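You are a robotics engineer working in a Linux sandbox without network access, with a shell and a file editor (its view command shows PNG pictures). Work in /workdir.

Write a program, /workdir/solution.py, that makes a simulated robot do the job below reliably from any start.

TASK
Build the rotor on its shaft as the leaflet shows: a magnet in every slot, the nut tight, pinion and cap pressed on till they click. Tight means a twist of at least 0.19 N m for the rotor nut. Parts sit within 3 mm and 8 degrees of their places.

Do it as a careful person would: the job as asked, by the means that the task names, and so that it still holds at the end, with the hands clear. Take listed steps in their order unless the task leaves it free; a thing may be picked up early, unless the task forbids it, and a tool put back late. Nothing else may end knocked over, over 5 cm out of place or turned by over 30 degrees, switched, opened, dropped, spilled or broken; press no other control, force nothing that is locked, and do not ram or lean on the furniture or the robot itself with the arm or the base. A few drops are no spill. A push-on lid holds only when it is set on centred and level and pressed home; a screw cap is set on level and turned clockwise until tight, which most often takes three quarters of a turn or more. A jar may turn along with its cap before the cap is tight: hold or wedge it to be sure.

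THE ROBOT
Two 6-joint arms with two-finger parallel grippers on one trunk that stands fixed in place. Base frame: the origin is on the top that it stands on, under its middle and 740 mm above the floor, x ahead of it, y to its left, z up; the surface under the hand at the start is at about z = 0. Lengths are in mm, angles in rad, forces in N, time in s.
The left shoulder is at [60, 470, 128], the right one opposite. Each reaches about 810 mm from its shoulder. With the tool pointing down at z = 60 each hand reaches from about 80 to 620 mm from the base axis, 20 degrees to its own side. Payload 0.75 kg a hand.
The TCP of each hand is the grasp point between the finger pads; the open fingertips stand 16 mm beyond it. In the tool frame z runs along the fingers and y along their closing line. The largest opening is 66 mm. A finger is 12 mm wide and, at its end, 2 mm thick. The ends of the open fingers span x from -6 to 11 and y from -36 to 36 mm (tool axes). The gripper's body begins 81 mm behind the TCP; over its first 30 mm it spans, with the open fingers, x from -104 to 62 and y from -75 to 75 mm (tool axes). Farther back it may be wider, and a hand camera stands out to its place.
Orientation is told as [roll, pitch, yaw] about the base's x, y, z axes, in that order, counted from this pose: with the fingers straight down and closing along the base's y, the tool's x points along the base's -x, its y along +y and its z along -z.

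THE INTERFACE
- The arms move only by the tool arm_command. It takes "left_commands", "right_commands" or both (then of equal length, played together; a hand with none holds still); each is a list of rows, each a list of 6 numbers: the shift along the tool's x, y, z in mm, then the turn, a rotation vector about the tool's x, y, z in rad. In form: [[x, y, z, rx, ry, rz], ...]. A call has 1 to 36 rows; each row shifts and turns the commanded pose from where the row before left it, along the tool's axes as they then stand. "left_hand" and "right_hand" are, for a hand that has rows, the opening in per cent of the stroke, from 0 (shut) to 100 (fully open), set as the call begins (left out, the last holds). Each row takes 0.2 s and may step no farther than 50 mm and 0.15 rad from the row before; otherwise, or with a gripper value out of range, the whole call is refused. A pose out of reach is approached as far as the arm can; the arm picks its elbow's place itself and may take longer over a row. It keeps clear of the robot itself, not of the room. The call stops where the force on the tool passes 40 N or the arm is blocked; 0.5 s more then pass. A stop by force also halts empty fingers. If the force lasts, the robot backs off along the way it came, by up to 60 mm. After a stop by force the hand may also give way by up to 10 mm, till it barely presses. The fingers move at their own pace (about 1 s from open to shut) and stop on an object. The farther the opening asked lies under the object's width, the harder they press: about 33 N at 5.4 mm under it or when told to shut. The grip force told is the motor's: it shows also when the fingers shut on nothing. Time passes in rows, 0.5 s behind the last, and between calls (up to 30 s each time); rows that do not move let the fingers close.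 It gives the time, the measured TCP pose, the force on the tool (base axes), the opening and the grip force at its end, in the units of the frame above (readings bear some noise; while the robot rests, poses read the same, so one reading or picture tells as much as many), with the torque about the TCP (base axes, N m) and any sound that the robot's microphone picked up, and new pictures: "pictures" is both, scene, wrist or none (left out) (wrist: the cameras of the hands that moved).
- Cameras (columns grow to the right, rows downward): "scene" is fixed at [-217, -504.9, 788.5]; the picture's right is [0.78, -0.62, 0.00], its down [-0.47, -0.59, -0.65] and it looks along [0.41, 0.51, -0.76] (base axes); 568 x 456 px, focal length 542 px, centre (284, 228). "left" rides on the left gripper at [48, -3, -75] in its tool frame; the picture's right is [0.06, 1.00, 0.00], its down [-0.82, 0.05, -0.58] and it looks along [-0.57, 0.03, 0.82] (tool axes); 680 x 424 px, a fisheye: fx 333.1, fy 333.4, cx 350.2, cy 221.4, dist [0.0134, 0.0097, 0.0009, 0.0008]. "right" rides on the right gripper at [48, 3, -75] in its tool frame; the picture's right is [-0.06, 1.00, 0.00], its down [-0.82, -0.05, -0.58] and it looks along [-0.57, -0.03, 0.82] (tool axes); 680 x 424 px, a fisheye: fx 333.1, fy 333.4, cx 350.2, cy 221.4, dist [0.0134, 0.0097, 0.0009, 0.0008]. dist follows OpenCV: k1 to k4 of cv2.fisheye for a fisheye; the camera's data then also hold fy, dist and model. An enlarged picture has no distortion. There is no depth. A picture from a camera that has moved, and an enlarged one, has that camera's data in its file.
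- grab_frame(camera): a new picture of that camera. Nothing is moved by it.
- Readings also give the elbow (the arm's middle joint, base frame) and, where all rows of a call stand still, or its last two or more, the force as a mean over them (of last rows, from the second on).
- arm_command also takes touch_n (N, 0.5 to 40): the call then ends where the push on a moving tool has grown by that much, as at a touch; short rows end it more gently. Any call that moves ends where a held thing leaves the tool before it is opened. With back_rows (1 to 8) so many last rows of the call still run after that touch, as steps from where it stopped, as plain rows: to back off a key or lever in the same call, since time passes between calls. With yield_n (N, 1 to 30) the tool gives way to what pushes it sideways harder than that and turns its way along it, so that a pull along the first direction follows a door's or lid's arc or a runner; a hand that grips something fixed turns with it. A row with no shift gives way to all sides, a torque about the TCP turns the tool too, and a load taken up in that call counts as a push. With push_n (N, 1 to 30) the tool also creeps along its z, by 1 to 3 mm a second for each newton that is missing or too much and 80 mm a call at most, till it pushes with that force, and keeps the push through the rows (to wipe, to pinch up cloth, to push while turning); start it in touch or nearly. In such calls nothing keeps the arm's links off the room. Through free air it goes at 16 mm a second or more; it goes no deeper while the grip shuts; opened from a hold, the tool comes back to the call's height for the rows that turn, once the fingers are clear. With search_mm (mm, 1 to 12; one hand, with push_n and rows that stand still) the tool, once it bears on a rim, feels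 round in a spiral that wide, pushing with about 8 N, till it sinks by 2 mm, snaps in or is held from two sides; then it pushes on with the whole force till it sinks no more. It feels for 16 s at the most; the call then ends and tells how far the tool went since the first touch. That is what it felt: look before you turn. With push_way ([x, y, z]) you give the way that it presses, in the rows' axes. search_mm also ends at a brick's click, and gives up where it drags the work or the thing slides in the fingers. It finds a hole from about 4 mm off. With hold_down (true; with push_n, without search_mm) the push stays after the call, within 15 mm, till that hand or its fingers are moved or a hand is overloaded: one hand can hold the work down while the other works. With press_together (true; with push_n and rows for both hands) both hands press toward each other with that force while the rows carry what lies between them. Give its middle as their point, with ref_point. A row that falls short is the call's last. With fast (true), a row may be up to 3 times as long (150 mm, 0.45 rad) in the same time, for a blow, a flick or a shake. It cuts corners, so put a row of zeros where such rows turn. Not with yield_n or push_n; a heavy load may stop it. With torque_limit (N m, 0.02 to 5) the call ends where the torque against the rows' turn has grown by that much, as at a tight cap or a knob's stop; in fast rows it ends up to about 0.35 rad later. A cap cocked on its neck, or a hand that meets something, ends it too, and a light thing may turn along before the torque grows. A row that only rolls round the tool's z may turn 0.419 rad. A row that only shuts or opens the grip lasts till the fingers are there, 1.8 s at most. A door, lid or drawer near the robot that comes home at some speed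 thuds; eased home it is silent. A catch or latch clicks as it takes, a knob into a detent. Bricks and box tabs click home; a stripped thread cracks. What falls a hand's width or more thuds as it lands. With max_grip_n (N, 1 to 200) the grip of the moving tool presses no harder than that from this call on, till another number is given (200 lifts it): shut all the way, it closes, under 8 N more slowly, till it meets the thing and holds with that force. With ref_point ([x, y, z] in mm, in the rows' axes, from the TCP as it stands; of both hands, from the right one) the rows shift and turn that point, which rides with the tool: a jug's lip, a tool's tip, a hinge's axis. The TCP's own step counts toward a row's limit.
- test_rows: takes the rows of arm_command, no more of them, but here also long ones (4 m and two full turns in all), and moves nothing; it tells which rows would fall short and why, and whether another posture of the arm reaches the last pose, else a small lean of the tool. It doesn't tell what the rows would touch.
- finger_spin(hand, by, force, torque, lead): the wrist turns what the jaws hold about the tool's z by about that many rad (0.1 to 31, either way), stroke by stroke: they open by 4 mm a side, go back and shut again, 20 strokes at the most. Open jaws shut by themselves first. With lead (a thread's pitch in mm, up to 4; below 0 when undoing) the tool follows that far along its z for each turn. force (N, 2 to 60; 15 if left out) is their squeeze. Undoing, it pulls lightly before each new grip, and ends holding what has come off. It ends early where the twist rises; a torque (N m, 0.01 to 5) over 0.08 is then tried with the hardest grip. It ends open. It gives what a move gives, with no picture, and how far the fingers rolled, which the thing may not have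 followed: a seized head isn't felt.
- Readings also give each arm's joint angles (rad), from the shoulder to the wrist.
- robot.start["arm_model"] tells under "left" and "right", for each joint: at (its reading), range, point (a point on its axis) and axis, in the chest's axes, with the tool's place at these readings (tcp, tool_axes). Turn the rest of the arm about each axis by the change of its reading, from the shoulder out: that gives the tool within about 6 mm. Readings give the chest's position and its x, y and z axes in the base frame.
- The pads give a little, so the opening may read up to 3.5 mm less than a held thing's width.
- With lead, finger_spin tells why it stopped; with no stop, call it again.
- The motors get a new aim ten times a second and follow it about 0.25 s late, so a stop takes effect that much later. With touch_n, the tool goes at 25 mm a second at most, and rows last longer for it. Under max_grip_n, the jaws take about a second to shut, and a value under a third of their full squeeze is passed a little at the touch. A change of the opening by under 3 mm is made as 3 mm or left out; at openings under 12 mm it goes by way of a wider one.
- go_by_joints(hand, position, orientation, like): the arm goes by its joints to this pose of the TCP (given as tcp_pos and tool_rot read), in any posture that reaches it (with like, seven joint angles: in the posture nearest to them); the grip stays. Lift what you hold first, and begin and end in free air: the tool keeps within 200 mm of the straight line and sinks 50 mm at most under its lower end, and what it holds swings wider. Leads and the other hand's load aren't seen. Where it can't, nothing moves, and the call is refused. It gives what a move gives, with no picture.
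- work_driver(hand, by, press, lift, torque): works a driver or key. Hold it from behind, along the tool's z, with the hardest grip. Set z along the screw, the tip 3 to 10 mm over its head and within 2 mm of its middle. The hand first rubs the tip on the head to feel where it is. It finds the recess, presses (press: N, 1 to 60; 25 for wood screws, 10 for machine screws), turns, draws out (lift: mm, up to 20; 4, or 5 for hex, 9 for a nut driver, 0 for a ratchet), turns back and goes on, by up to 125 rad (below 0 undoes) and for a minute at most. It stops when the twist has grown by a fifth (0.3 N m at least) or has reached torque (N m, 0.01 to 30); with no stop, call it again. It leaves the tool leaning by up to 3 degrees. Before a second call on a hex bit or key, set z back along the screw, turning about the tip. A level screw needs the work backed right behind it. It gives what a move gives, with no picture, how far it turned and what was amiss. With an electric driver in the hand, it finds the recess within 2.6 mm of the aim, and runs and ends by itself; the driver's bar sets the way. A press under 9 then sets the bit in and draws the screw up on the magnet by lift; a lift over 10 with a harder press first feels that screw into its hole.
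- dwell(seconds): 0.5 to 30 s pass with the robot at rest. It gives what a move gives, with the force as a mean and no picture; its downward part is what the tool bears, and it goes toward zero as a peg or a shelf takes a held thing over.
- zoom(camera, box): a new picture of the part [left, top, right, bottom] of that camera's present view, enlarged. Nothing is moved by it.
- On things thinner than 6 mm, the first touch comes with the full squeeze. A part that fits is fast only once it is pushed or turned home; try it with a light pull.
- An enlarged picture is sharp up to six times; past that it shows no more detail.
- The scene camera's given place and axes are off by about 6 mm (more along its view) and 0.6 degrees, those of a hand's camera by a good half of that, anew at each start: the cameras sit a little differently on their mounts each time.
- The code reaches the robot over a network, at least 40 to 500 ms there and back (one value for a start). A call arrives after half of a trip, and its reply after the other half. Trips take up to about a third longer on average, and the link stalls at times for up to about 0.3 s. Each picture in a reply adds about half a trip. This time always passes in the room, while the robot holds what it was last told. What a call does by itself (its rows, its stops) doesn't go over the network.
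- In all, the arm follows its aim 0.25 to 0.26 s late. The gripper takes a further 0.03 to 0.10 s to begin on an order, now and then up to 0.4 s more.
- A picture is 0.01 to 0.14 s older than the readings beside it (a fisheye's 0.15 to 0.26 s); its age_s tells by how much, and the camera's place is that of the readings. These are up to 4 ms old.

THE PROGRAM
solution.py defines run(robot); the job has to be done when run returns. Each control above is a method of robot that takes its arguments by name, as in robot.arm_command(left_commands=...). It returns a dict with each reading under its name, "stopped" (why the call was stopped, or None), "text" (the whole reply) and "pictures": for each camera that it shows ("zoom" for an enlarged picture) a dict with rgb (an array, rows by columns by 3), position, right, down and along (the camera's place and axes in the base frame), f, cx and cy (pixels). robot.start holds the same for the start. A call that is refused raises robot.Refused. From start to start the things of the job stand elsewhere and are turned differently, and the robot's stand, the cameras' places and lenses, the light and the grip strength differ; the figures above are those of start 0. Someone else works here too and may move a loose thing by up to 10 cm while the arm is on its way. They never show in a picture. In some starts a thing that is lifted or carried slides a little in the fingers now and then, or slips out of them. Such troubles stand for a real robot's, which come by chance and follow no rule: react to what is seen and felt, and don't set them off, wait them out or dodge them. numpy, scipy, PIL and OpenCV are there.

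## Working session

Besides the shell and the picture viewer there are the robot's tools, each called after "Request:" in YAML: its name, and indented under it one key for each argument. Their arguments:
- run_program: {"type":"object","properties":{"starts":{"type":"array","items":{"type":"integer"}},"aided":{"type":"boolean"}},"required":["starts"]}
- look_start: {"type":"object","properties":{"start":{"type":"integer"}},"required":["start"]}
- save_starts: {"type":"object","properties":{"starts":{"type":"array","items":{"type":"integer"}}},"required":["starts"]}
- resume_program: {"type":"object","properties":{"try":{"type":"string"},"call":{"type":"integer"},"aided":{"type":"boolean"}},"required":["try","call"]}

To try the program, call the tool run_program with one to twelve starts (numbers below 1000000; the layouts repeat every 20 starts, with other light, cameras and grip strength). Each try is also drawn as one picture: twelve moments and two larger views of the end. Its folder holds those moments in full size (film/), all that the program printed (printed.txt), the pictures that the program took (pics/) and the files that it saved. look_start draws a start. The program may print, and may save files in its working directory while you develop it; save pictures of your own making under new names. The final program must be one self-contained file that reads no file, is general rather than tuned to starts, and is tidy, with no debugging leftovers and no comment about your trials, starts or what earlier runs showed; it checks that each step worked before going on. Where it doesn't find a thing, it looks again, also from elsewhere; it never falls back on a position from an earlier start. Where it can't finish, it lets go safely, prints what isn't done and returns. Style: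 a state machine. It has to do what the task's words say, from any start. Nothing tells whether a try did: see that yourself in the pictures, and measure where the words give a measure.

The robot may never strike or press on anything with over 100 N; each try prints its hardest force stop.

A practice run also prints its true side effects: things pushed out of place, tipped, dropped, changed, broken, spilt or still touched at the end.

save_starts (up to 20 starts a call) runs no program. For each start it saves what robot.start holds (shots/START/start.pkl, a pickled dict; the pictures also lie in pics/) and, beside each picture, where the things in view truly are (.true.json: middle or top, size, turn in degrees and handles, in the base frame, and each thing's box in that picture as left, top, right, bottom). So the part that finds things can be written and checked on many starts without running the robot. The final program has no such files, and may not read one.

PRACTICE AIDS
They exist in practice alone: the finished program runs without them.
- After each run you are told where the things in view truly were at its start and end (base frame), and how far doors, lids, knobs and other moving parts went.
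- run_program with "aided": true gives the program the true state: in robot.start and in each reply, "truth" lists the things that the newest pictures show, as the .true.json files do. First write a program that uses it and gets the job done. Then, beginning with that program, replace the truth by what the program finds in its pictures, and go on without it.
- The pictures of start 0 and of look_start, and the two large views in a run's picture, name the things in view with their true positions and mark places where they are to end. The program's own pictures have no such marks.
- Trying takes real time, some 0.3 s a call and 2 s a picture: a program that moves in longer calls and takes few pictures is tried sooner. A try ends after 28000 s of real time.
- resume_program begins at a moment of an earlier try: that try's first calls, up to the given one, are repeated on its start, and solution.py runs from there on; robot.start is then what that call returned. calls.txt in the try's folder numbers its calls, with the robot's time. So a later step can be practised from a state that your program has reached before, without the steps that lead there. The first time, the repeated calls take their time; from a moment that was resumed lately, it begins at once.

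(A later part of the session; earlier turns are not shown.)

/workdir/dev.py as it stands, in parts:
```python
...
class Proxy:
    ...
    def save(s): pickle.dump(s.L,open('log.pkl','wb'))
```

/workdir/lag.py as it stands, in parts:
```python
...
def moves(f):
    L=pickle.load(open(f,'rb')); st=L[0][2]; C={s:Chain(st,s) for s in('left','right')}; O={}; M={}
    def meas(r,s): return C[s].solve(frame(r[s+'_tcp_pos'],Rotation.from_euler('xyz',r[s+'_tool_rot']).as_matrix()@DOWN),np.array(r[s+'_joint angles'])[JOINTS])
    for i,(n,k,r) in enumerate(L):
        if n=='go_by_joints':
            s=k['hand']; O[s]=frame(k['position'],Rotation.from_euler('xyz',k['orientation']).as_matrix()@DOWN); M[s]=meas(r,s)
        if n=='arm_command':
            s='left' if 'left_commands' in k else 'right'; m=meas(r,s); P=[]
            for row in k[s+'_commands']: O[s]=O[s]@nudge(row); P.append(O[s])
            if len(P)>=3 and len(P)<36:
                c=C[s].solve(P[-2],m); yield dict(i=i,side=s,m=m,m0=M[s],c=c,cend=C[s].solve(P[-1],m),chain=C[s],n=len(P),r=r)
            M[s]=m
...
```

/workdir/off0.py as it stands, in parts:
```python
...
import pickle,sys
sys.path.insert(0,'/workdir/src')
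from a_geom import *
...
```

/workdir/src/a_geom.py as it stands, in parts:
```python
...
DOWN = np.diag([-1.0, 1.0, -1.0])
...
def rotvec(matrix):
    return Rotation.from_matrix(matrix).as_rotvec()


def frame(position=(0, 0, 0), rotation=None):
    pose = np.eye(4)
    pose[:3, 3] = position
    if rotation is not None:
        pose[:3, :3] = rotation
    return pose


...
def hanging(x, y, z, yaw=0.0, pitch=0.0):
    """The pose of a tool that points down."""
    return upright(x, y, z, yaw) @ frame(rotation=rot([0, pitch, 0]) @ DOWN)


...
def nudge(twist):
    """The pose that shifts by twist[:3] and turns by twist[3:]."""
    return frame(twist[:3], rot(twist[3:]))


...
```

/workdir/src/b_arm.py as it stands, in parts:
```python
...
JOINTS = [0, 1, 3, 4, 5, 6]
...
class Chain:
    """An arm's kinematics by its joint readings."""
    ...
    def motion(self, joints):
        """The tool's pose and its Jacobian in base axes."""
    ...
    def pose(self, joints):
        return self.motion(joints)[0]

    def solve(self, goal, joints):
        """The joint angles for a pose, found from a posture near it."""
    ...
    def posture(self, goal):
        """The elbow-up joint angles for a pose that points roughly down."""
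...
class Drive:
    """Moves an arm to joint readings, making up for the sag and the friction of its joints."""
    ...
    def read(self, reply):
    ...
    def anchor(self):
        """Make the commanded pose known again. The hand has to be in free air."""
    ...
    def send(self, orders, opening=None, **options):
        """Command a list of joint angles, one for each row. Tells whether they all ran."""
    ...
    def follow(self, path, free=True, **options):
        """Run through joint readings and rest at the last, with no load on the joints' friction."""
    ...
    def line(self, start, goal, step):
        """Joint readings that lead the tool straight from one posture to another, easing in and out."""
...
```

Request:
run_program:
  starts: [29,30]

```text
start 29: the program crashed; ended at 1 s after 1 calls; force stops 0; side effects: none; picture: runs/012_start29/film.png
truly, at the start (base frame, mm): brass end ring middle [22.0, 118.0, 4.0], turned -126.0 degrees; brass end ring middle [81.0, 235.0, 4.0], turned -179.0 degrees; slotted rotor core middle [195.0, 187.0, 10.0], turned 143.0 degrees; slotted rotor core middle [229.0, 328.0, 10.0], turned -164.0 degrees; rotor magnet middle [109.0, -111.0, 16.0], turned -112.0 degrees; rotor magnet middle [96.0, -145.0, 16.0], turned -112.0 degrees; rotor magnet middle [82.0, -178.0, 16.0], turned -112.0 degrees; rotor magnet middle [69.0, -211.0, 16.0], turned -112.0 degrees; rotor magnet middle [55.0, -245.0, 16.0], turned -112.0 degrees; rotor magnet middle [42.0, -278.0, 16.0], turned -112.0 degrees; rotor magnet middle [170.0, -136.0, 16.0], turned -112.0 degrees; rotor magnet middle [157.0, -169.0, 16.0], turned -112.0 degrees; rotor magnet middle [144.0, -203.0, 16.0], turned -112.0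 degrees; rotor magnet middle [130.0, -236.0, 16.0], turned -112.0 degrees; rotor magnet middle [117.0, -269.0, 16.0], turned -112.0 degrees; rotor magnet middle [103.0, -303.0, 16.0], turned -112.0 degrees
truly, at the end (base frame, mm): brass end ring middle [22.0, 118.0, 4.0], turned -126.0 degrees; brass end ring middle [81.0, 235.0, 4.0], turned -179.0 degrees; slotted rotor core middle [195.0, 187.0, 10.0], turned 143.0 degrees; slotted rotor core middle [229.0, 328.0, 10.0], turned -164.0 degrees; rotor magnet middle [109.0, -111.0, 16.0], turned -112.0 degrees; rotor magnet middle [96.0, -145.0, 16.0], turned -112.0 degrees; rotor magnet middle [82.0, -178.0, 16.0], turned -112.0 degrees; rotor magnet middle [69.0, -211.0, 16.0], turned -112.0 degrees; rotor magnet middle [55.0, -245.0, 16.0], turned -112.0 degrees; rotor magnet middle [42.0, -278.0, 16.0], turned -112.0 degrees; rotor magnet middle [170.0, -136.0, 16.0], turned -112.0 degrees; rotor magnet middle [157.0, -169.0, 16.0], turned -112.0 degrees; rotor magnet middle [144.0, -203.0, 16.0], turned -112.0 degrees; rotor magnet middle [130.0, -236.0, 16.0], turned -112.0 degrees; rotor magnet middle [117.0, -269.0, 16.0], turned -112.0 degrees; rotor magnet middle [103.0, -303.0, 16.0], turned -112.0 degrees
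Traceback (most recent call last):
  File "solution.py", line 238, in run
    go(d,raised(d.chain.pose(d.joints),20),hanging(230,sg*380,280,-sg*np.pi/2))
    ~~^^^^^^^^^^^^^^^^^^^^^^^^^^^^^^^^^^^^^^^^^^^^^^^^^^^^^^^^^^^^^^^^^^^^^^^^^
  File "solution.py", line 234, in go
    g=d.chain.posture(p); path+=d.line(q,g,35); q=g
  File "solution.py", line 133, in posture
    joints = self.solve(goal, seed)
  File "solution.py", line 124, in solve
    raise Trouble("a pose is out of reach")
<run_path>.Trouble: a pose is out of reach

start 30: the program ran to its end; ended at 181 s after 86 calls; force stops 0; side effects: none; picture: runs/012_start30/film.png
truly, at the start (base frame, mm): brass end ring middle [30.0, 148.0, 4.0], turned -164.0 degrees; brass end ring middle [69.0, 320.0, 4.0], turned 118.0 degrees; slotted rotor core middle [191.0, 166.0, 10.0], turned 133.0 degrees; slotted rotor core middle [192.0, 299.0, 10.0], turned -158.0 degrees; rotor magnet middle [35.0, -100.0, 16.0], turned -86.0 degrees; rotor magnet middle [37.0, -136.0, 16.0], turned -86.0 degrees; rotor magnet middle [40.0, -171.0, 16.0], turned -86.0 degrees; rotor magnet middle [42.0, -207.0, 16.0], turned -86.0 degrees; rotor magnet middle [44.0, -243.0, 16.0], turned -86.0 degrees; rotor magnet middle [47.0, -279.0, 16.0], turned -86.0 degrees; rotor magnet middle [101.0, -95.0, 16.0], turned -86.0 degrees; rotor magnet middle [103.0, -131.0, 16.0], turned -86.0 degrees; rotor magnet middle [105.0, -167.0, 16.0], turned -86.0 degrees; rotor magnet middle [108.0, -203.0, 16.0], turned -86.0 degrees; rotor magnet middle [110.0, -239.0, 16.0], turned -86.0 degrees; rotor magnet middle [113.0, -275.0, 16.0], turned -86.0 degrees
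truly, at the end (base frame, mm): brass end ring middle [30.0, 148.0, 4.0], turned -164.0 degrees; brass end ring middle [69.0, 320.0, 4.0], turned 118.0 degrees; slotted rotor core middle [191.0, 166.0, 10.0], turned 133.0 degrees; slotted rotor core middle [192.0, 299.0, 10.0], turned -158.0 degrees; rotor magnet middle [35.0, -100.0, 16.0], turned -86.0 degrees; rotor magnet middle [37.0, -136.0, 16.0], turned -86.0 degrees; rotor magnet middle [40.0, -171.0, 16.0], turned -86.0 degrees; rotor magnet middle [42.0, -207.0, 16.0], turned -86.0 degrees; rotor magnet middle [44.0, -243.0, 16.0], turned -86.0 degrees; rotor magnet middle [47.0, -279.0, 16.0], turned -86.0 degrees; rotor magnet middle [101.0, -95.0, 16.0], turned -86.0 degrees; rotor magnet middle [103.0, -131.0, 16.0], turned -86.0 degrees; rotor magnet middle [105.0, -167.0, 16.0], turned -86.0 degrees; rotor magnet middle [108.0, -203.0, 16.0], turned -86.0 degrees; rotor magnet middle [110.0, -239.0, 16.0], turned -86.0 degrees; rotor magnet middle [113.0, -275.0, 16.0], turned -86.0 degrees
```

```bash
cd /workdir && cat > /tmp/l2.py <<'E'
import sys; sys.path.insert(0,'/workdir')
from lag import *
for f in sorted(glob.glob('runs/012*/log.pkl')):
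    D=[d for d in moves(f) if d['n']<=7]
    for k in range(0,len(D),12):
        G=D[k:k+12]; lag=np.array([d['m']-d['c'] for d in G])*1e3; w=np.array([np.sign(d['c']-d['cend']) for d in G])
        p=G[0]['chain'].pose(G[0]['m'])[:2,3]; r=np.hypot(*(p-G[0]['chain'].points[0,:2]))
        out=[]
        for sl in (slice(0,6),slice(6,12)):
            l=lag[sl];ww=w[sl]; sag=l.mean(0); play=-(l*ww).mean(0); res=l-sag+ww*play
            out.append('sag %s play %s sd %s'%(sag[1:3].round(0),play.round(0),res.std(0).round(1)))
        print(G[0]['side'][0],int(r),' | '.join(out).replace('. ',' ').replace('  ',' '))
E
python3 /tmp/l2.py
```

```text
l 162 sag [6 1.] play [ 5 10 7 2 4 6.] sd [4.3 2.9 1.9 2.2 2 5.7] | sag [1 0.] play [7 9 5 3 3 4.] sd [4.2 3.4 4.1 1.8 1.7 4.2]
l 325 sag [14 -4.] play [ 3 13 7 4 5 3.] sd [1.1 2.5 2 1.5 1.6 3 ] | sag [ 8 -8.] play [3 9 8 1 7 3.] sd [0.6 4.1 2.6 1.6 2.3 0.8]
l 490 sag [25 -7.] play [ 2 17 5 4 7 2.] sd [1 2.9 6 2.1 4.4 2.2] | sag [ 37 -22.] play [ 3 34 22 3 10 2.] sd [ 0.8 17.2 4.1 2.1 6.6 1.1]
r 159 sag [-6 5.] play [ 1 17 10 4 3 1.] sd [4.3 5.9 3.4 2.9 2.6 4.7] | sag [-9 4.] play [ 4 13 4 2 4 3.] sd [1.3 2 2.5 2.4 0.7 1.7]
r 324 sag [-1 6.] play [ 1 17 10 4 5 2.] sd [2 1.8 3 2.4 2.3 1.3] | sag [-9 7.] play [ 2 18 3 3 5 0.] sd [0.7 2.7 3.8 1.8 1.9 2.8]
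r 486 sag [ 3 12.] play [ 2 20 5 4 7 3.] sd [1.1 3.5 5.5 2 1.4 1.8] | sag [3 7.] play [ 2 20 1 3 3 2.] sd [0.9 1.6 3.4 1.2 2.2 2.9]
```

```bash
cd /workdir && cat > /tmp/l2.py <<'E'
import sys; sys.path.insert(0,'/workdir')
from lag import *
D=[d for d in moves('runs/012_start30/log.pkl')]
for d in D[27:42]+D[66:81]:
    print(d['side'][0],d['n'],'dc',((d['c']-d['cend'])*1e3).round(0).astype(int),'lag',((d['m']-d['c'])*1e3).round(0).astype(int),'dm',((d['m']-d['m0'])*1e3).round(0).astype(int),'F',np.round(d['r'][d['side']+'_wrist_force']).astype(int))
E
python3 /tmp/l2.py
```

```text
l 15 dc [  3  20 -10   3   4   3] lag [-2 12 -6 -4  7  0] dm [  51  579 -816    6  241   53] F [  3 -12   4]
l 5 dc [  3 -20  10   3   4   3] lag [-1 38 -3 -8 -7 -4] dm [ 32 -30  30  25  27  29] F [-3 10 -6]
l 5 dc [  3 -20  10   3   4   3] lag [ -3  43 -18  -6   5   0] dm [ 28 -26  15  32  41  34] F [-1  4 -3]
l 5 dc [ -3  20 -10  -3  -4  -3] lag [ 3  8  1 -1  8  1] dm [-29  35 -31 -31 -34 -35] F [  3 -13   4]
l 5 dc [ -3  20 -10  -3  -4  -3] lag [ 0  4  2  5 15  3] dm [-33  26 -30 -24 -23 -27] F [-1  6 -3]
l 5 dc [  3 -20  10   3   4   3] lag [ -2  44 -15  -4   2  -5] dm [ 34 -30  33  27  24  28] F [-1  0 -1]
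l 5 dc [ -3  20 -10  -3  -4  -3] lag [  2  12 -10   3  18  -2] dm [-32  38 -45 -29 -22 -34] F [  3 -10   2]
l 5 dc [  3 -20  10   3  -4   3] lag [ -4  51 -20  -6   8  -3] dm [ 7 -7 16  3 -4 11] F [-1  0 -2]
l 5 dc [  3 -20  10   3   4   3] lag [ -3  44 -18  -7   8  -1] dm [  7 -13   8   6  14   9] F [-2  7 -4]
l 5 dc [-3  0 10 -3 -4 -3] lag [  4  19 -22  -5  17   4] dm [ -5   1  -9 -11  -5  -8] F [-2  8 -2]
l 5 dc [-3 20 10  3 -4 -3] lag [  2   9 -26  -6  17   2] dm [ -8  16 -10   0  -6  -8] F [-2 10 -6]
l 5 dc [  3 -20  10   3  -4   3] lag [ -2  54 -29  -6  16  -1] dm [ 8 -2  2  6  5  9] F [ 0  4 -3]
l 5 dc [ -3 -20  10  -3  -4  -3] lag [  4  45 -18   0   8   3] dm [ -7  -2   6  -6 -14  -8] F [-3  8 -6]
r 5 dc [  3 -20  10   3   4   3] lag [ 3 16 -1 -6 -3  1] dm [ 36 -52  32  27  31  34] F [-2  3  1]
r 5 dc [  3 -20  10   3   4   3] lag [ -8  18 -11 -13  -9  -9] dm [ 19 -27  19  23  24  20] F [3 9 0]
r 5 dc [  3 -20  10   3   4   3] lag [ 1 22  6 -9 -9 -2] dm [ 33 -37  44  29  26  30] F [-2 -9 -5]
r 5 dc [  3 -20  10   3   4   3] lag [  1  28  -2 -12  -9  -5] dm [ 28 -17   9  29  34  27] F [2 6 0]
r 5 dc [ -3  20 -10  -3  -4  -3] lag [  5 -13  13  -1   4   0] dm [-32  23 -27 -23 -26 -27] F [1 4 1]
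r 5 dc [ -3  20 -10  -3  -4  -3] lag [  6 -17  18  -3   3   3] dm [-27  28 -19 -37 -35 -27] F [-1 -8 -4]
r 5 dc [  3 -20  10   3   4   3] lag [ -1  18  16  -7 -13  -7] dm [ 28 -32  41  35  23  23] F [-1 -6 -5]
r 5 dc [ -3  20 -10  -3  -4  -3] lag [  3 -20  20   2   4   0] dm [-30  38 -63 -31 -12 -24] F [-1 -2 -2]
r 5 dc [  3 -20  10   3  -4   3] lag [ 0 24  1 -5  0 -1] dm [11 -5 23  3 -8 10] F [2 8 2]
r 5 dc [  3 -20  10   3   4   3] lag [  0  22   9  -8 -11  -2] dm [  3 -12  12   4   8  -1] F [-1 -6 -4]
r 5 dc [ -3  20 -10  -3  -4  -3] lag [  7 -14  12  -1   1   2] dm [ -6  13 -31  -3   0  -6] F [ 4 12  4]
r 5 dc [-3 20 11 -3 -4 -3] lag [  4 -17   4  -1   0  -2] dm [ -9  -1  24  -6 -11  -9] F [-1 -3 -4]
r 5 dc [  3 -20 -10   3   4   3] lag [-1 25 10 -9 -4 -9] dm [ 10  -1 -22   3  12  10] F [2 4 1]
r 5 dc [-3 20 10 -3 -4 -3] lag [  4 -19   3   0   2   3] dm [ -8   0  24  -1 -12   0] F [-2 -8 -4]
```

```bash
cd /workdir && cat > /tmp/exp3.py <<'E'


def run(robot):
    import sys; sys.path.insert(0,'/workdir')
    from dev import Proxy
    so=sys.stdout; sys.stdout=open('out.txt','w')
    robot=Proxy(robot)
    try:
        d=Drive(robot,'right'); d.anchor()
        def go(d,*poses,**k):
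            path=[];q=d.joints
            for p in poses:
                g=d.chain.posture(p); path+=d.line(q,g,35); q=g
            ok=d.follow(path,free=False,**k)
        way=np.array([1,1,1,1,-1,1.])
        def gbj(c):
            pose=d.chain.pose(c); d.read(robot.go_by_joints(hand='right',position=pose[:3,3].tolist(),orientation=Rotation.from_matrix(pose[:3,:3]@DOWN).as_euler('xyz').tolist(),like=np.insert(c,2,0).tolist())); d.order=pose
        for mode in ('gbj','row','row10','row4x','back','zeros'):
            go(d,hanging(170,-120,200,0))
            c=d.joints+0.03*way; gbj(c); R=[]
            for i in range(10):
                st=0.02 if mode=='row4x' else 0.005
                if mode=='gbj': c=c+st*way; gbj(c)
                elif mode in('row','row4x'): c=c+st*way*(0.7 if mode=='row4x' else 1); d.send([c,c,c])
                elif mode=='row10': d.send([c+st*way*k/10 for k in range(1,11)]+[c+st*way]*2); c=c+st*way
                elif mode=='back': c=c+st*way; d.send([c-0.04*way,c,c,c])
                elif mode=='zeros': c=c+st*way; d.send([c]*12)
                R.append(d.joints-c)
            R=np.array(R); J=d.chain.motion(c)[1]; E=(R-R.mean(0))@J.T
            print(mode,'mean',(R.mean(0)*1e3).round(0),'sd',(R.std(0)*1e3).round(1),'dsd',(np.diff(R,axis=0).std(0)*1e3).round(1))
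            print(E[:,:3].T.round(1))
    finally:
        robot.save(); sys.stdout.close(); sys.stdout=so
E
cat src/a_geom.py src/b_arm.py /tmp/exp3.py > solution.py
```

```text
(no output)
```

Request:
run_program:
  starts: [30]

```text
start 30: the program ran to its end; ended at 129 s after 73 calls; force stops 0; side effects: none; picture: runs/013_start30/film.png
truly, at the start (base frame, mm): brass end ring middle [30.0, 148.0, 4.0], turned -164.0 degrees; brass end ring middle [69.0, 320.0, 4.0], turned 118.0 degrees; slotted rotor core middle [191.0, 166.0, 10.0], turned 133.0 degrees; slotted rotor core middle [192.0, 299.0, 10.0], turned -158.0 degrees; rotor magnet middle [35.0, -100.0, 16.0], turned -86.0 degrees; rotor magnet middle [37.0, -136.0, 16.0], turned -86.0 degrees; rotor magnet middle [40.0, -171.0, 16.0], turned -86.0 degrees; rotor magnet middle [42.0, -207.0, 16.0], turned -86.0 degrees; rotor magnet middle [44.0, -243.0, 16.0], turned -86.0 degrees; rotor magnet middle [47.0, -279.0, 16.0], turned -86.0 degrees; rotor magnet middle [101.0, -95.0, 16.0], turned -86.0 degrees; rotor magnet middle [103.0, -131.0, 16.0], turned -86.0 degrees; rotor magnet middle [105.0, -167.0, 16.0], turned -86.0 degrees; rotor magnet middle [108.0, -203.0, 16.0], turned -86.0 degrees; rotor magnet middle [110.0, -239.0, 16.0], turned -86.0 degrees; rotor magnet middle [113.0, -275.0, 16.0], turned -86.0 degrees
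truly, at the end (base frame, mm): brass end ring middle [30.0, 148.0, 4.0], turned -164.0 degrees; brass end ring middle [69.0, 320.0, 4.0], turned 118.0 degrees; slotted rotor core middle [191.0, 166.0, 10.0], turned 133.0 degrees; slotted rotor core middle [192.0, 299.0, 10.0], turned -158.0 degrees; rotor magnet middle [35.0, -100.0, 16.0], turned -86.0 degrees; rotor magnet middle [37.0, -136.0, 16.0], turned -86.0 degrees; rotor magnet middle [40.0, -171.0, 16.0], turned -86.0 degrees; rotor magnet middle [42.0, -207.0, 16.0], turned -86.0 degrees; rotor magnet middle [44.0, -243.0, 16.0], turned -86.0 degrees; rotor magnet middle [47.0, -279.0, 16.0], turned -86.0 degrees; rotor magnet middle [101.0, -95.0, 16.0], turned -86.0 degrees; rotor magnet middle [103.0, -131.0, 16.0], turned -86.0 degrees; rotor magnet middle [105.0, -167.0, 16.0], turned -86.0 degrees; rotor magnet middle [108.0, -203.0, 16.0], turned -86.0 degrees; rotor magnet middle [110.0, -239.0, 16.0], turned -86.0 degrees; rotor magnet middle [113.0, -275.0, 16.0], turned -86.0 degrees
```

```bash
cd /workdir && cat runs/013*/out.txt
```

```text
gbj mean [-3.  1. -1. -3.  2. -5.] sd [1.8 2.1 1.2 2.  1.7 2.4] dsd [2.4 2.6 1.5 3.  3.1 2.7]
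[[ 0.2 -0.1  0.3  0.1  0.2  0.5 -0.   0.2 -0.9 -0.4]
 [-0.1 -0.1  0.   0.1  0.5 -0.5  0.1 -0.5  0.2  0.3]
 [-0.4  0.2 -1.   0.3  0.6  0.5  0.5  0.2  0.1 -1.1]]
row mean [-0. -0.  2. -3. -1. -1.] sd [1.5 2.1 1.8 2.3 1.7 2.1] dsd [2.1 2.5 2.1 3.6 2.5 2.2]
[[ 0.8  0.2 -0.6 -1.4 -0.2  0.2 -0.1  0.1  0.4  0.5]
 [ 0.3  0.5 -0.1  0.2 -0.  -0.3  0.2 -0.4  0.1 -0.6]
 [ 0.5 -0.5 -0.7  0.  -0.   0.1  0.2 -0.6  0.5  0.5]]
row10 mean [ 5. -1. -4. -5.  3.  9.] sd [3.9 1.7 5.3 1.7 3.5 5. ] dsd [2.4 2.4 1.2 2.2 2.4 2.6]
[[ 2.2  0.5  1.  -0.3  0.5  0.5 -0.9 -0.5 -1.6 -1.4]
 [-1.3 -1.  -1.5 -0.6 -0.5 -0.5  0.7  1.   1.7  1.9]
 [-1.9 -0.7 -1.8 -0.2  0.1  0.1  0.8  0.8  1.   1.9]]
row4x mean [-3.  2. -3. -4.  4. -2.] sd [1.1 3.  3.4 1.8 3.1 2.5] dsd [1.2 4.1 4.7 2.5 4.7 4. ]
[[-0.1 -0.3 -0.5 -1.2  0.3 -0.1  0.3  0.3  0.6  0.7]
 [-0.7  0.2  0.4 -0.7 -0.1  0.1  0.1  0.  -0.2  0.8]
 [-0.   0.9  0.1  1.  -0.7 -0.3 -0.1 -0.1 -0.5 -0.4]]
back mean [-4. -3.  4. -4.  1. -2.] sd [1.4 3.  3.8 1.7 3.8 2.2] dsd [1.6 3.8 5.4 2.1 6.3 2. ]
[[-0.4  0.2  0.9  0.5 -0.5 -0.4  0.1  0.8 -0.1 -1.1]
 [ 0.3 -0.1 -0.1 -0.1  0.3 -0.6 -1.  -0.9  0.5  1.8]
 [-0.1 -0.2  0.8 -0.8  0.2  0.4 -0.3  0.7 -0.3 -0.3]]
zeros mean [-2.  2. -0. -2.  2. -2.] sd [0.9 1.9 2.6 2.4 2.7 2.3] dsd [1.3 2.5 2.5 3.8 3.5 2.7]
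[[ 0.1 -0.2 -0.7 -0.1  0.5 -0.   0.9 -0.2 -0.3 -0.1]
 [-0.4 -0.3 -0.4 -0.6 -0.3 -0.2  0.2  0.7  1.   0.3]
 [-0.1  0.1 -0.8 -0.   0.4  0.2 -0.1 -0.7  0.5  0.6]]
```

```bash
cd /workdir && cat > /tmp/l3.py <<'E'
import sys; sys.path.insert(0,'/workdir')
from lag import *
L=pickle.load(open('runs/013_start30/log.pkl','rb')); ch=Chain(L[0][2],'right')
def meas(r,s='right'): return ch.solve(frame(r[s+'_tcp_pos'],Rotation.from_euler('xyz',r[s+'_tool_rot']).as_matrix()@DOWN),np.array(r[s+'_joint angles'])[JOINTS])
print(np.array(L[28][1]['right_commands'][:2])*[1,1,1,1e3,1e3,1e3])
for qp,qr in ((1e-9,1e-9),(.1,1e-9),(.1,1e-3),(1e-9,1e-3),(.2,1e-9),(.5,1e-9)):
    R=[]
    for i,(n,k,r) in enumerate(L):
        if n=='go_by_joints': O=frame(k['position'],Rotation.from_euler('xyz',k['orientation']).as_matrix()@DOWN)
        if n=='arm_command':
            for row in k['right_commands']: q=np.array([qp]*3+[qr]*3); O=O@nudge(np.round(np.array(row)/q)*q)
        if i>1: m=meas(r); R.append(m-ch.solve(O,m))
    R=np.array(R).reshape(6,12,6)[:,2:]*1e3
    print(qp,qr,[ (r.std(0)**2).mean().round(1) for r in R])
# gbj: raw joints
print(np.array([r['right_joint angles'] for n,k,r in L[3:14]])[:,JOINTS].T*1e3)
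print(np.array([k['like'] for n,k,r in L[3:14]])[:,JOINTS].T*1e3)
E
python3 /tmp/l3.py
```

```text
[[0.26 0.08 0.34 0.36 0.6  0.09]
 [0.26 0.08 0.34 0.36 0.6  0.09]]
1e-09 1e-09 [np.float64(3.6), np.float64(3.8), np.float64(14.5), np.float64(6.8), np.float64(7.9), np.float64(5.0)]
0.1 1e-09 [np.float64(3.6), np.float64(3.8), np.float64(3.7), np.float64(6.5), np.float64(7.8), np.float64(5.0)]
0.1 0.001 [np.float64(3.6), np.float64(4.2), np.float64(103.0), np.float64(6.5), np.float64(7.8), np.float64(5.2)]
1e-09 0.001 [np.float64(3.6), np.float64(4.2), np.float64(165.8), np.float64(6.7), np.float64(7.9), np.float64(5.2)]
0.2 1e-09 [np.float64(3.6), np.float64(3.7), np.float64(90.1), np.float64(7.1), np.float64(7.9), np.float64(4.9)]
0.5 1e-09 [np.float64(3.6), np.float64(4.1), np.float64(270.4), np.float64(6.9), np.float64(9.0), np.float64(7.6)]
[[1288. 1293. 1299. 1300. 1309. 1312. 1316. 1325. 1328. 1333. 1340.]
 [  56.   65.   68.   77.   80.   82.   89.   91.   98.  101.  113.]
 [1658. 1662. 1669. 1672. 1676. 1682. 1686. 1693. 1698. 1705. 1705.]
 [  26.   35.   40.   47.   49.   56.   63.   63.   70.   77.   77.]
 [1450. 1445. 1440. 1436. 1431. 1422. 1422. 1412. 1412. 1403. 1401.]
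 [1288. 1292. 1297. 1299. 1304. 1314. 1319. 1326. 1328. 1333. 1339.]]
[[1291.4  1296.4  1301.4  1306.4  1311.4  1316.4  1321.4  1326.4  1331.4  1336.4  1341.4 ]
 [  58.5    63.5    68.5    73.5    78.5    83.5    88.5    93.5    98.5   103.5   108.5 ]
 [1657.94 1662.94 1667.94 1672.94 1677.94 1682.94 1687.94 1692.94 1697.94 1702.94 1707.94]
 [  32.91   37.91   42.91   47.91   52.91   57.91   62.91   67.91   72.91   77.91   82.91]
 [1448.62 1443.62 1438.62 1433.62 1428.62 1423.62 1418.62 1413.62 1408.62 1403.62 1398.62]
 [1292.61 1297.61 1302.61 1307.61 1312.61 1317.61 1322.61 1327.61 1332.61 1337.61 1342.61]]
```

```bash
cd /workdir && cat > /tmp/l3.py <<'E'
import sys; sys.path.insert(0,'/workdir')
from lag import *
L=pickle.load(open('runs/013_start30/log.pkl','rb')); ch=Chain(L[0][2],'right')
def meas(r,s='right'): return ch.solve(frame(r[s+'_tcp_pos'],Rotation.from_euler('xyz',r[s+'_tool_rot']).as_matrix()@DOWN),np.array(r[s+'_joint angles'])[JOINTS])
S=[]
for i,(n,k,r) in enumerate(L):
    if n=='go_by_joints': O=frame(k['position'],Rotation.from_euler('xyz',k['orientation']).as_matrix()@DOWN)
    if n=='arm_command':
        for row in k['right_commands']: O=O@nudge(np.r_[np.round(row[:3],1),row[3:]])
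    if i>1: S.append((O,meas(r)))
def ev(f):
    R=np.array([m-ch.solve(f(O),m) for O,m in S]).reshape(6,12,6)[:,2:]*1e3
    return (R-R.mean(1,keepdims=True)).reshape(-1,6).std(0)
rq=lambda v,q:np.round(v/q)*q
print(ev(lambda O:O))
for q in (.5,1,2): print('pos',q,ev(lambda O:frame(rq(O[:3,3],q),O[:3,:3])))
for q in (.005,.01,np.radians(.5),np.radians(.25)):
    print('rpy',round(q,4),ev(lambda O:frame(O[:3,3],Rotation.from_euler('xyz',rq(Rotation.from_matrix(O[:3,:3]@DOWN).as_euler('xyz'),q)).as_matrix()@DOWN)))
for q in (.005,.01,.002):
    print('quat',q,ev(lambda O:frame(O[:3,3],Rotation.from_quat(rq(Rotation.from_matrix(O[:3,:3]).as_quat(),q)).as_matrix())))
E=np.array([np.r_[ch.pose(m)[:3,3]-O[:3,3],1e3*rotvec(ch.pose(m)[:3,:3]@O[:3,:3].T)] for O,m in S]).reshape(6,12,6)[:,2:]
for k in (0,1,5): print(E[k].T.round(1))
print(np.array([Rotation.from_matrix(O[:3,:3]@DOWN).as_euler('xyz') for O,m in S[2:12]]).T*1e3)
E
python3 /tmp/l3.py
```

```text
[1.38 2.29 2.49 2.02 2.73 2.35]
pos 0.5 [1.39 2.31 2.56 2.02 2.71 2.31]
pos 1 [1.81 2.61 2.92 2.02 2.97 2.63]
pos 2 [1.77 2.87 3.58 2.01 3.54 2.41]
rpy 0.005 [1.71 2.5  2.77 2.5  3.22 2.93]
rpy 0.01 [1.91 2.66 3.31 3.39 3.72 3.72]
rpy 0.0087 [2.02 2.85 3.31 3.34 4.33 3.57]
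rpy 0.0044 [1.43 2.47 2.72 2.1  3.15 2.77]
quat 0.005 [2.01 2.88 3.37 3.26 4.01 3.84]
quat 0.01 [3.29 4.33 5.37 5.6  7.35 8.49]
quat 0.002 [1.47 2.31 2.49 2.37 2.62 2.85]
[[ 2.   1.6  2.1  1.8  2.   2.3  1.7  1.9  0.8  1.3]
 [-0.6 -0.6 -0.4 -0.5 -0.  -1.  -0.4 -0.9 -0.2 -0.2]
 [-0.4  0.2 -1.   0.3  0.6  0.5  0.5  0.1  0.1 -1.1]
 [-3.5 -1.7 -3.8 -2.9  2.1 -1.8  1.3 -1.4  0.9 -6.7]
 [-2.9 -1.9  1.2 -3.6 -2.4 -0.1 -4.8 -1.3 -1.9 -5.1]
 [ 1.6  3.7  3.1  6.4 -1.4 -3.6 -0.2  1.8  2.5  5.1]]
[[ 1.4  0.8 -0.  -0.8  0.4  0.8  0.7  0.8  1.1  1.1]
 [-0.3 -0.1 -0.6 -0.4 -0.7 -0.9 -0.4 -1.  -0.5 -1.3]
 [-0.  -1.  -1.2 -0.4 -0.5 -0.3 -0.2 -1.   0.1  0.1]
 [-0.4 -3.5 -3.7 -0.7 -0.7 -1.6 -0.5 -6.2 -0.9  1.4]
 [-3.5 -1.3 -0.1  1.1 -3.6 -1.2 -6.8 -2.3  0.2 -6.2]
 [ 3.5  2.9  1.2  0.4 -0.1  0.5  4.1  4.3 -1.3 -1.5]]
[[ 1.2  0.9  0.4  1.1  1.7  1.2  2.1  1.   0.9  1.1]
 [-0.8 -0.8 -0.8 -1.  -0.9 -0.7 -0.3  0.2  0.5 -0.2]
 [-0.6 -0.4 -1.4 -0.5 -0.  -0.3 -0.6 -1.1 -0.   0. ]
 [-2.2 -0.4 -4.5 -7.5 -5.5 -3.3  0.8 -4.9 -2.5 -3.2]
 [-2.5  0.7  2.9 -2.9 -1.6 -0.2 -5.8 -0.2  1.3 -4. ]
 [ 3.8 -2.  -0.5 -0.9 -1.5  1.   2.4  4.7 -1.6 -0.6]]
[[-17.55 -21.34 -25.21 -29.14 -33.16 -37.24 -41.4  -45.64 -49.95 -54.34]
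 [ 42.96  48.9   54.79  60.62  66.39  72.09  77.74  83.32  88.83  94.28]
 [ -7.45  -8.62  -9.89 -11.25 -12.71 -14.27 -15.93 -17.69 -19.54 -21.5 ]]
```

```bash
cd /workdir && sed -i 's/O\[s\]=O\[s\]@nudge(row); P.append/O[s]=O[s]@nudge(np.r_[np.round(row[:3],1),row[3:]]); P.append/' lag.py && cat > /tmp/l2.py <<'E'
import sys; sys.path.insert(0,'/workdir')
from lag import *
for f in ['runs/012_start30/log.pkl']:
    D=[d for d in moves(f) if d['n']==5]
    print(len(D))
    G=[];gs=[]
    for d in D:
        if G and (d['i']!=G[-1]['i']+1): gs.append(G);G=[]
        G.append(d)
    gs.append(G)
    for G in gs:
        if len(G)<8: continue
        lag=np.array([d['m']-d['c'] for d in G])*1e3; w=np.array([np.sign(d['c']-d['cend']) for d in G])
        p=G[0]['chain'].pose(G[0]['m'])[:2,3]; r=np.hypot(*(p-G[0]['chain'].points[0,:2]))
        b=np.array([np.linalg.lstsq(np.c_[np.ones(len(G)),-w[:,j]],lag[:,j],rcond=None)[0] for j in range(6)])
        print(G[0]['side'][0],int(r),'sag',b[:,0].round(0),'play',b[:,1].round(1),'sd',(lag-b[:,0]+w*b[:,1]).std(0).round(1))
D=[dict(d,f=f) for f in sorted(glob.glob('runs/011*/log.pkl')) for d in moves(f)]
r=np.array([np.hypot(*(d['chain'].pose(d['m'])[:2,3]-d['chain'].points[0,:2])) for d in D]); lag=np.array([d['m']-d['c'] for d in D])*1e3; w=np.array([np.sign(d['c']-d['cend']) for d in D])
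for j in (1,2):
  for lo,hi in((0,230),(230,330),(330,420),(420,600)):
    for s in(-1,1):
        k=(r>lo)&(r<hi)&(w[:,j]==s)
        if k.sum(): print(j,int(r[k].mean()),s,k.sum(),lag[k,j].mean().round(1),lag[k,j].std().round(1),end=' | ')
  print()
E
python3 /tmp/l2.py
```

```text
72
l 162 sag [-3.  7.  3. -4. -5. -3.] play [ 3.7 10.5  6.2  1.8  3.8  3.9] sd [3.6 3.  3.3 2.1 2.  5.3]
l 325 sag [ 0. 14. -1. -3.  2. -0.] play [ 2.9 13.4  6.7  2.5  4.9  3. ] sd [0.9 2.2 2.1 2.  1.7 2.3]
l 490 sag [ 1. 25. -8. -3.  5.  0.] play [ 2.5 17.1  8.   3.1  5.7  2.1] sd [1.  8.2 6.3 2.4 4.6 2. ]
r 159 sag [-5. -9.  6. -6. -5. -6.] play [ 2.7 15.3  8.   2.   3.5  1.9] sd [3.7 5.4 3.3 2.9 2.1 3.8]
r 324 sag [-1. -2.  7. -4. -3. -5.] play [ 1.5 17.1  7.6  3.4  4.7  1.7] sd [1.6 2.7 3.7 2.1 2.1 2.5]
r 486 sag [ 2.  4.  8. -4. -2. -2.] play [ 2.3 19.9  4.7  3.7  5.5  2.8] sd [1.  2.7 4.6 1.8 2.2 2.4]
1 190 -1 14 18.3 2.4 | 1 194 1 16 -3.2 2.9 | 1 291 1 16 -0.8 4.6 | 1 395 1 16 2.5 3.6 | 1 424 -1 16 36.1 2.1 | 1 484 1 16 5.2 3.7 | 
2 192 1 30 -0.9 3.4 | 2 291 -1 16 16.6 4.9 | 2 395 -1 16 15.1 5.1 | 2 484 -1 16 10.1 3.0 | 2 424 1 16 2.8 3.0 | 
```

```bash
cd /workdir && python3 - <<'E'
import pickle
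L=pickle.load(open('runs/012_start30/log.pkl','rb'))
for i,(n,k,r) in enumerate(L):
    ex=[a for a in r if not a.startswith(('left_','right_','chest','clock','text','pictures','stopped','arm_model','right joints','left joints'))]
    if ex or r['stopped']: print(i,n,r['stopped'],[(a,r[a]) for a in ex])
print([ (i,n,len(k.get('left_commands',k.get('right_commands',[])))) for i,(n,k,r) in enumerate(L[:8])])
E
cat > /tmp/l2.py <<'E'
import sys; sys.path.insert(0,'/workdir')
from lag import *
for d in moves('runs/012_start30/log.pkl'):
    if d['n']>5: print(d['i'],d['side'][0],d['n'],'dc',((d['c']-d['cend'])*1e3).round(0).astype(int),'lag',((d['m']-d['c'])*1e3).round(0).astype(int))
E
python3 /tmp/l2.py
```

```text
49 arm_command None [('right hand out of reach, approached as far as the arm can', "row 2 (row 2: the arm would meet the robot's body; short by 6.0 mm and 0.017 rad)")]
[(0, 'start', 0), (1, 'go_by_joints', 0), (2, 'arm_command', 34), (3, 'go_by_joints', 0), (4, 'arm_command', 33), (5, 'arm_command', 36), (6, 'arm_command', 1), (7, 'arm_command', 5)]
2 l 34 dc [ -3 -14   7  -3   5  -3] lag [-1 14  0  4 -3  1]
4 r 33 dc [ -3 -14   7   0   5  -3] lag [ 3 22 -5 -2  1  2]
19 l 13 dc [ -3  20 -10   3   4  -3] lag [ 4  1  8 -4 -2  2]
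32 l 15 dc [  3  20 -10   3   4   3] lag [-1 12 -4 -4  5  1]
60 r 14 dc [ -3  20 -10   3   4  -3] lag [  1 -19  16  -3  -7   0]
73 r 15 dc [  3  20 -10  -3   4   3] lag [ -3 -10   8  -1  -3  -3]
```

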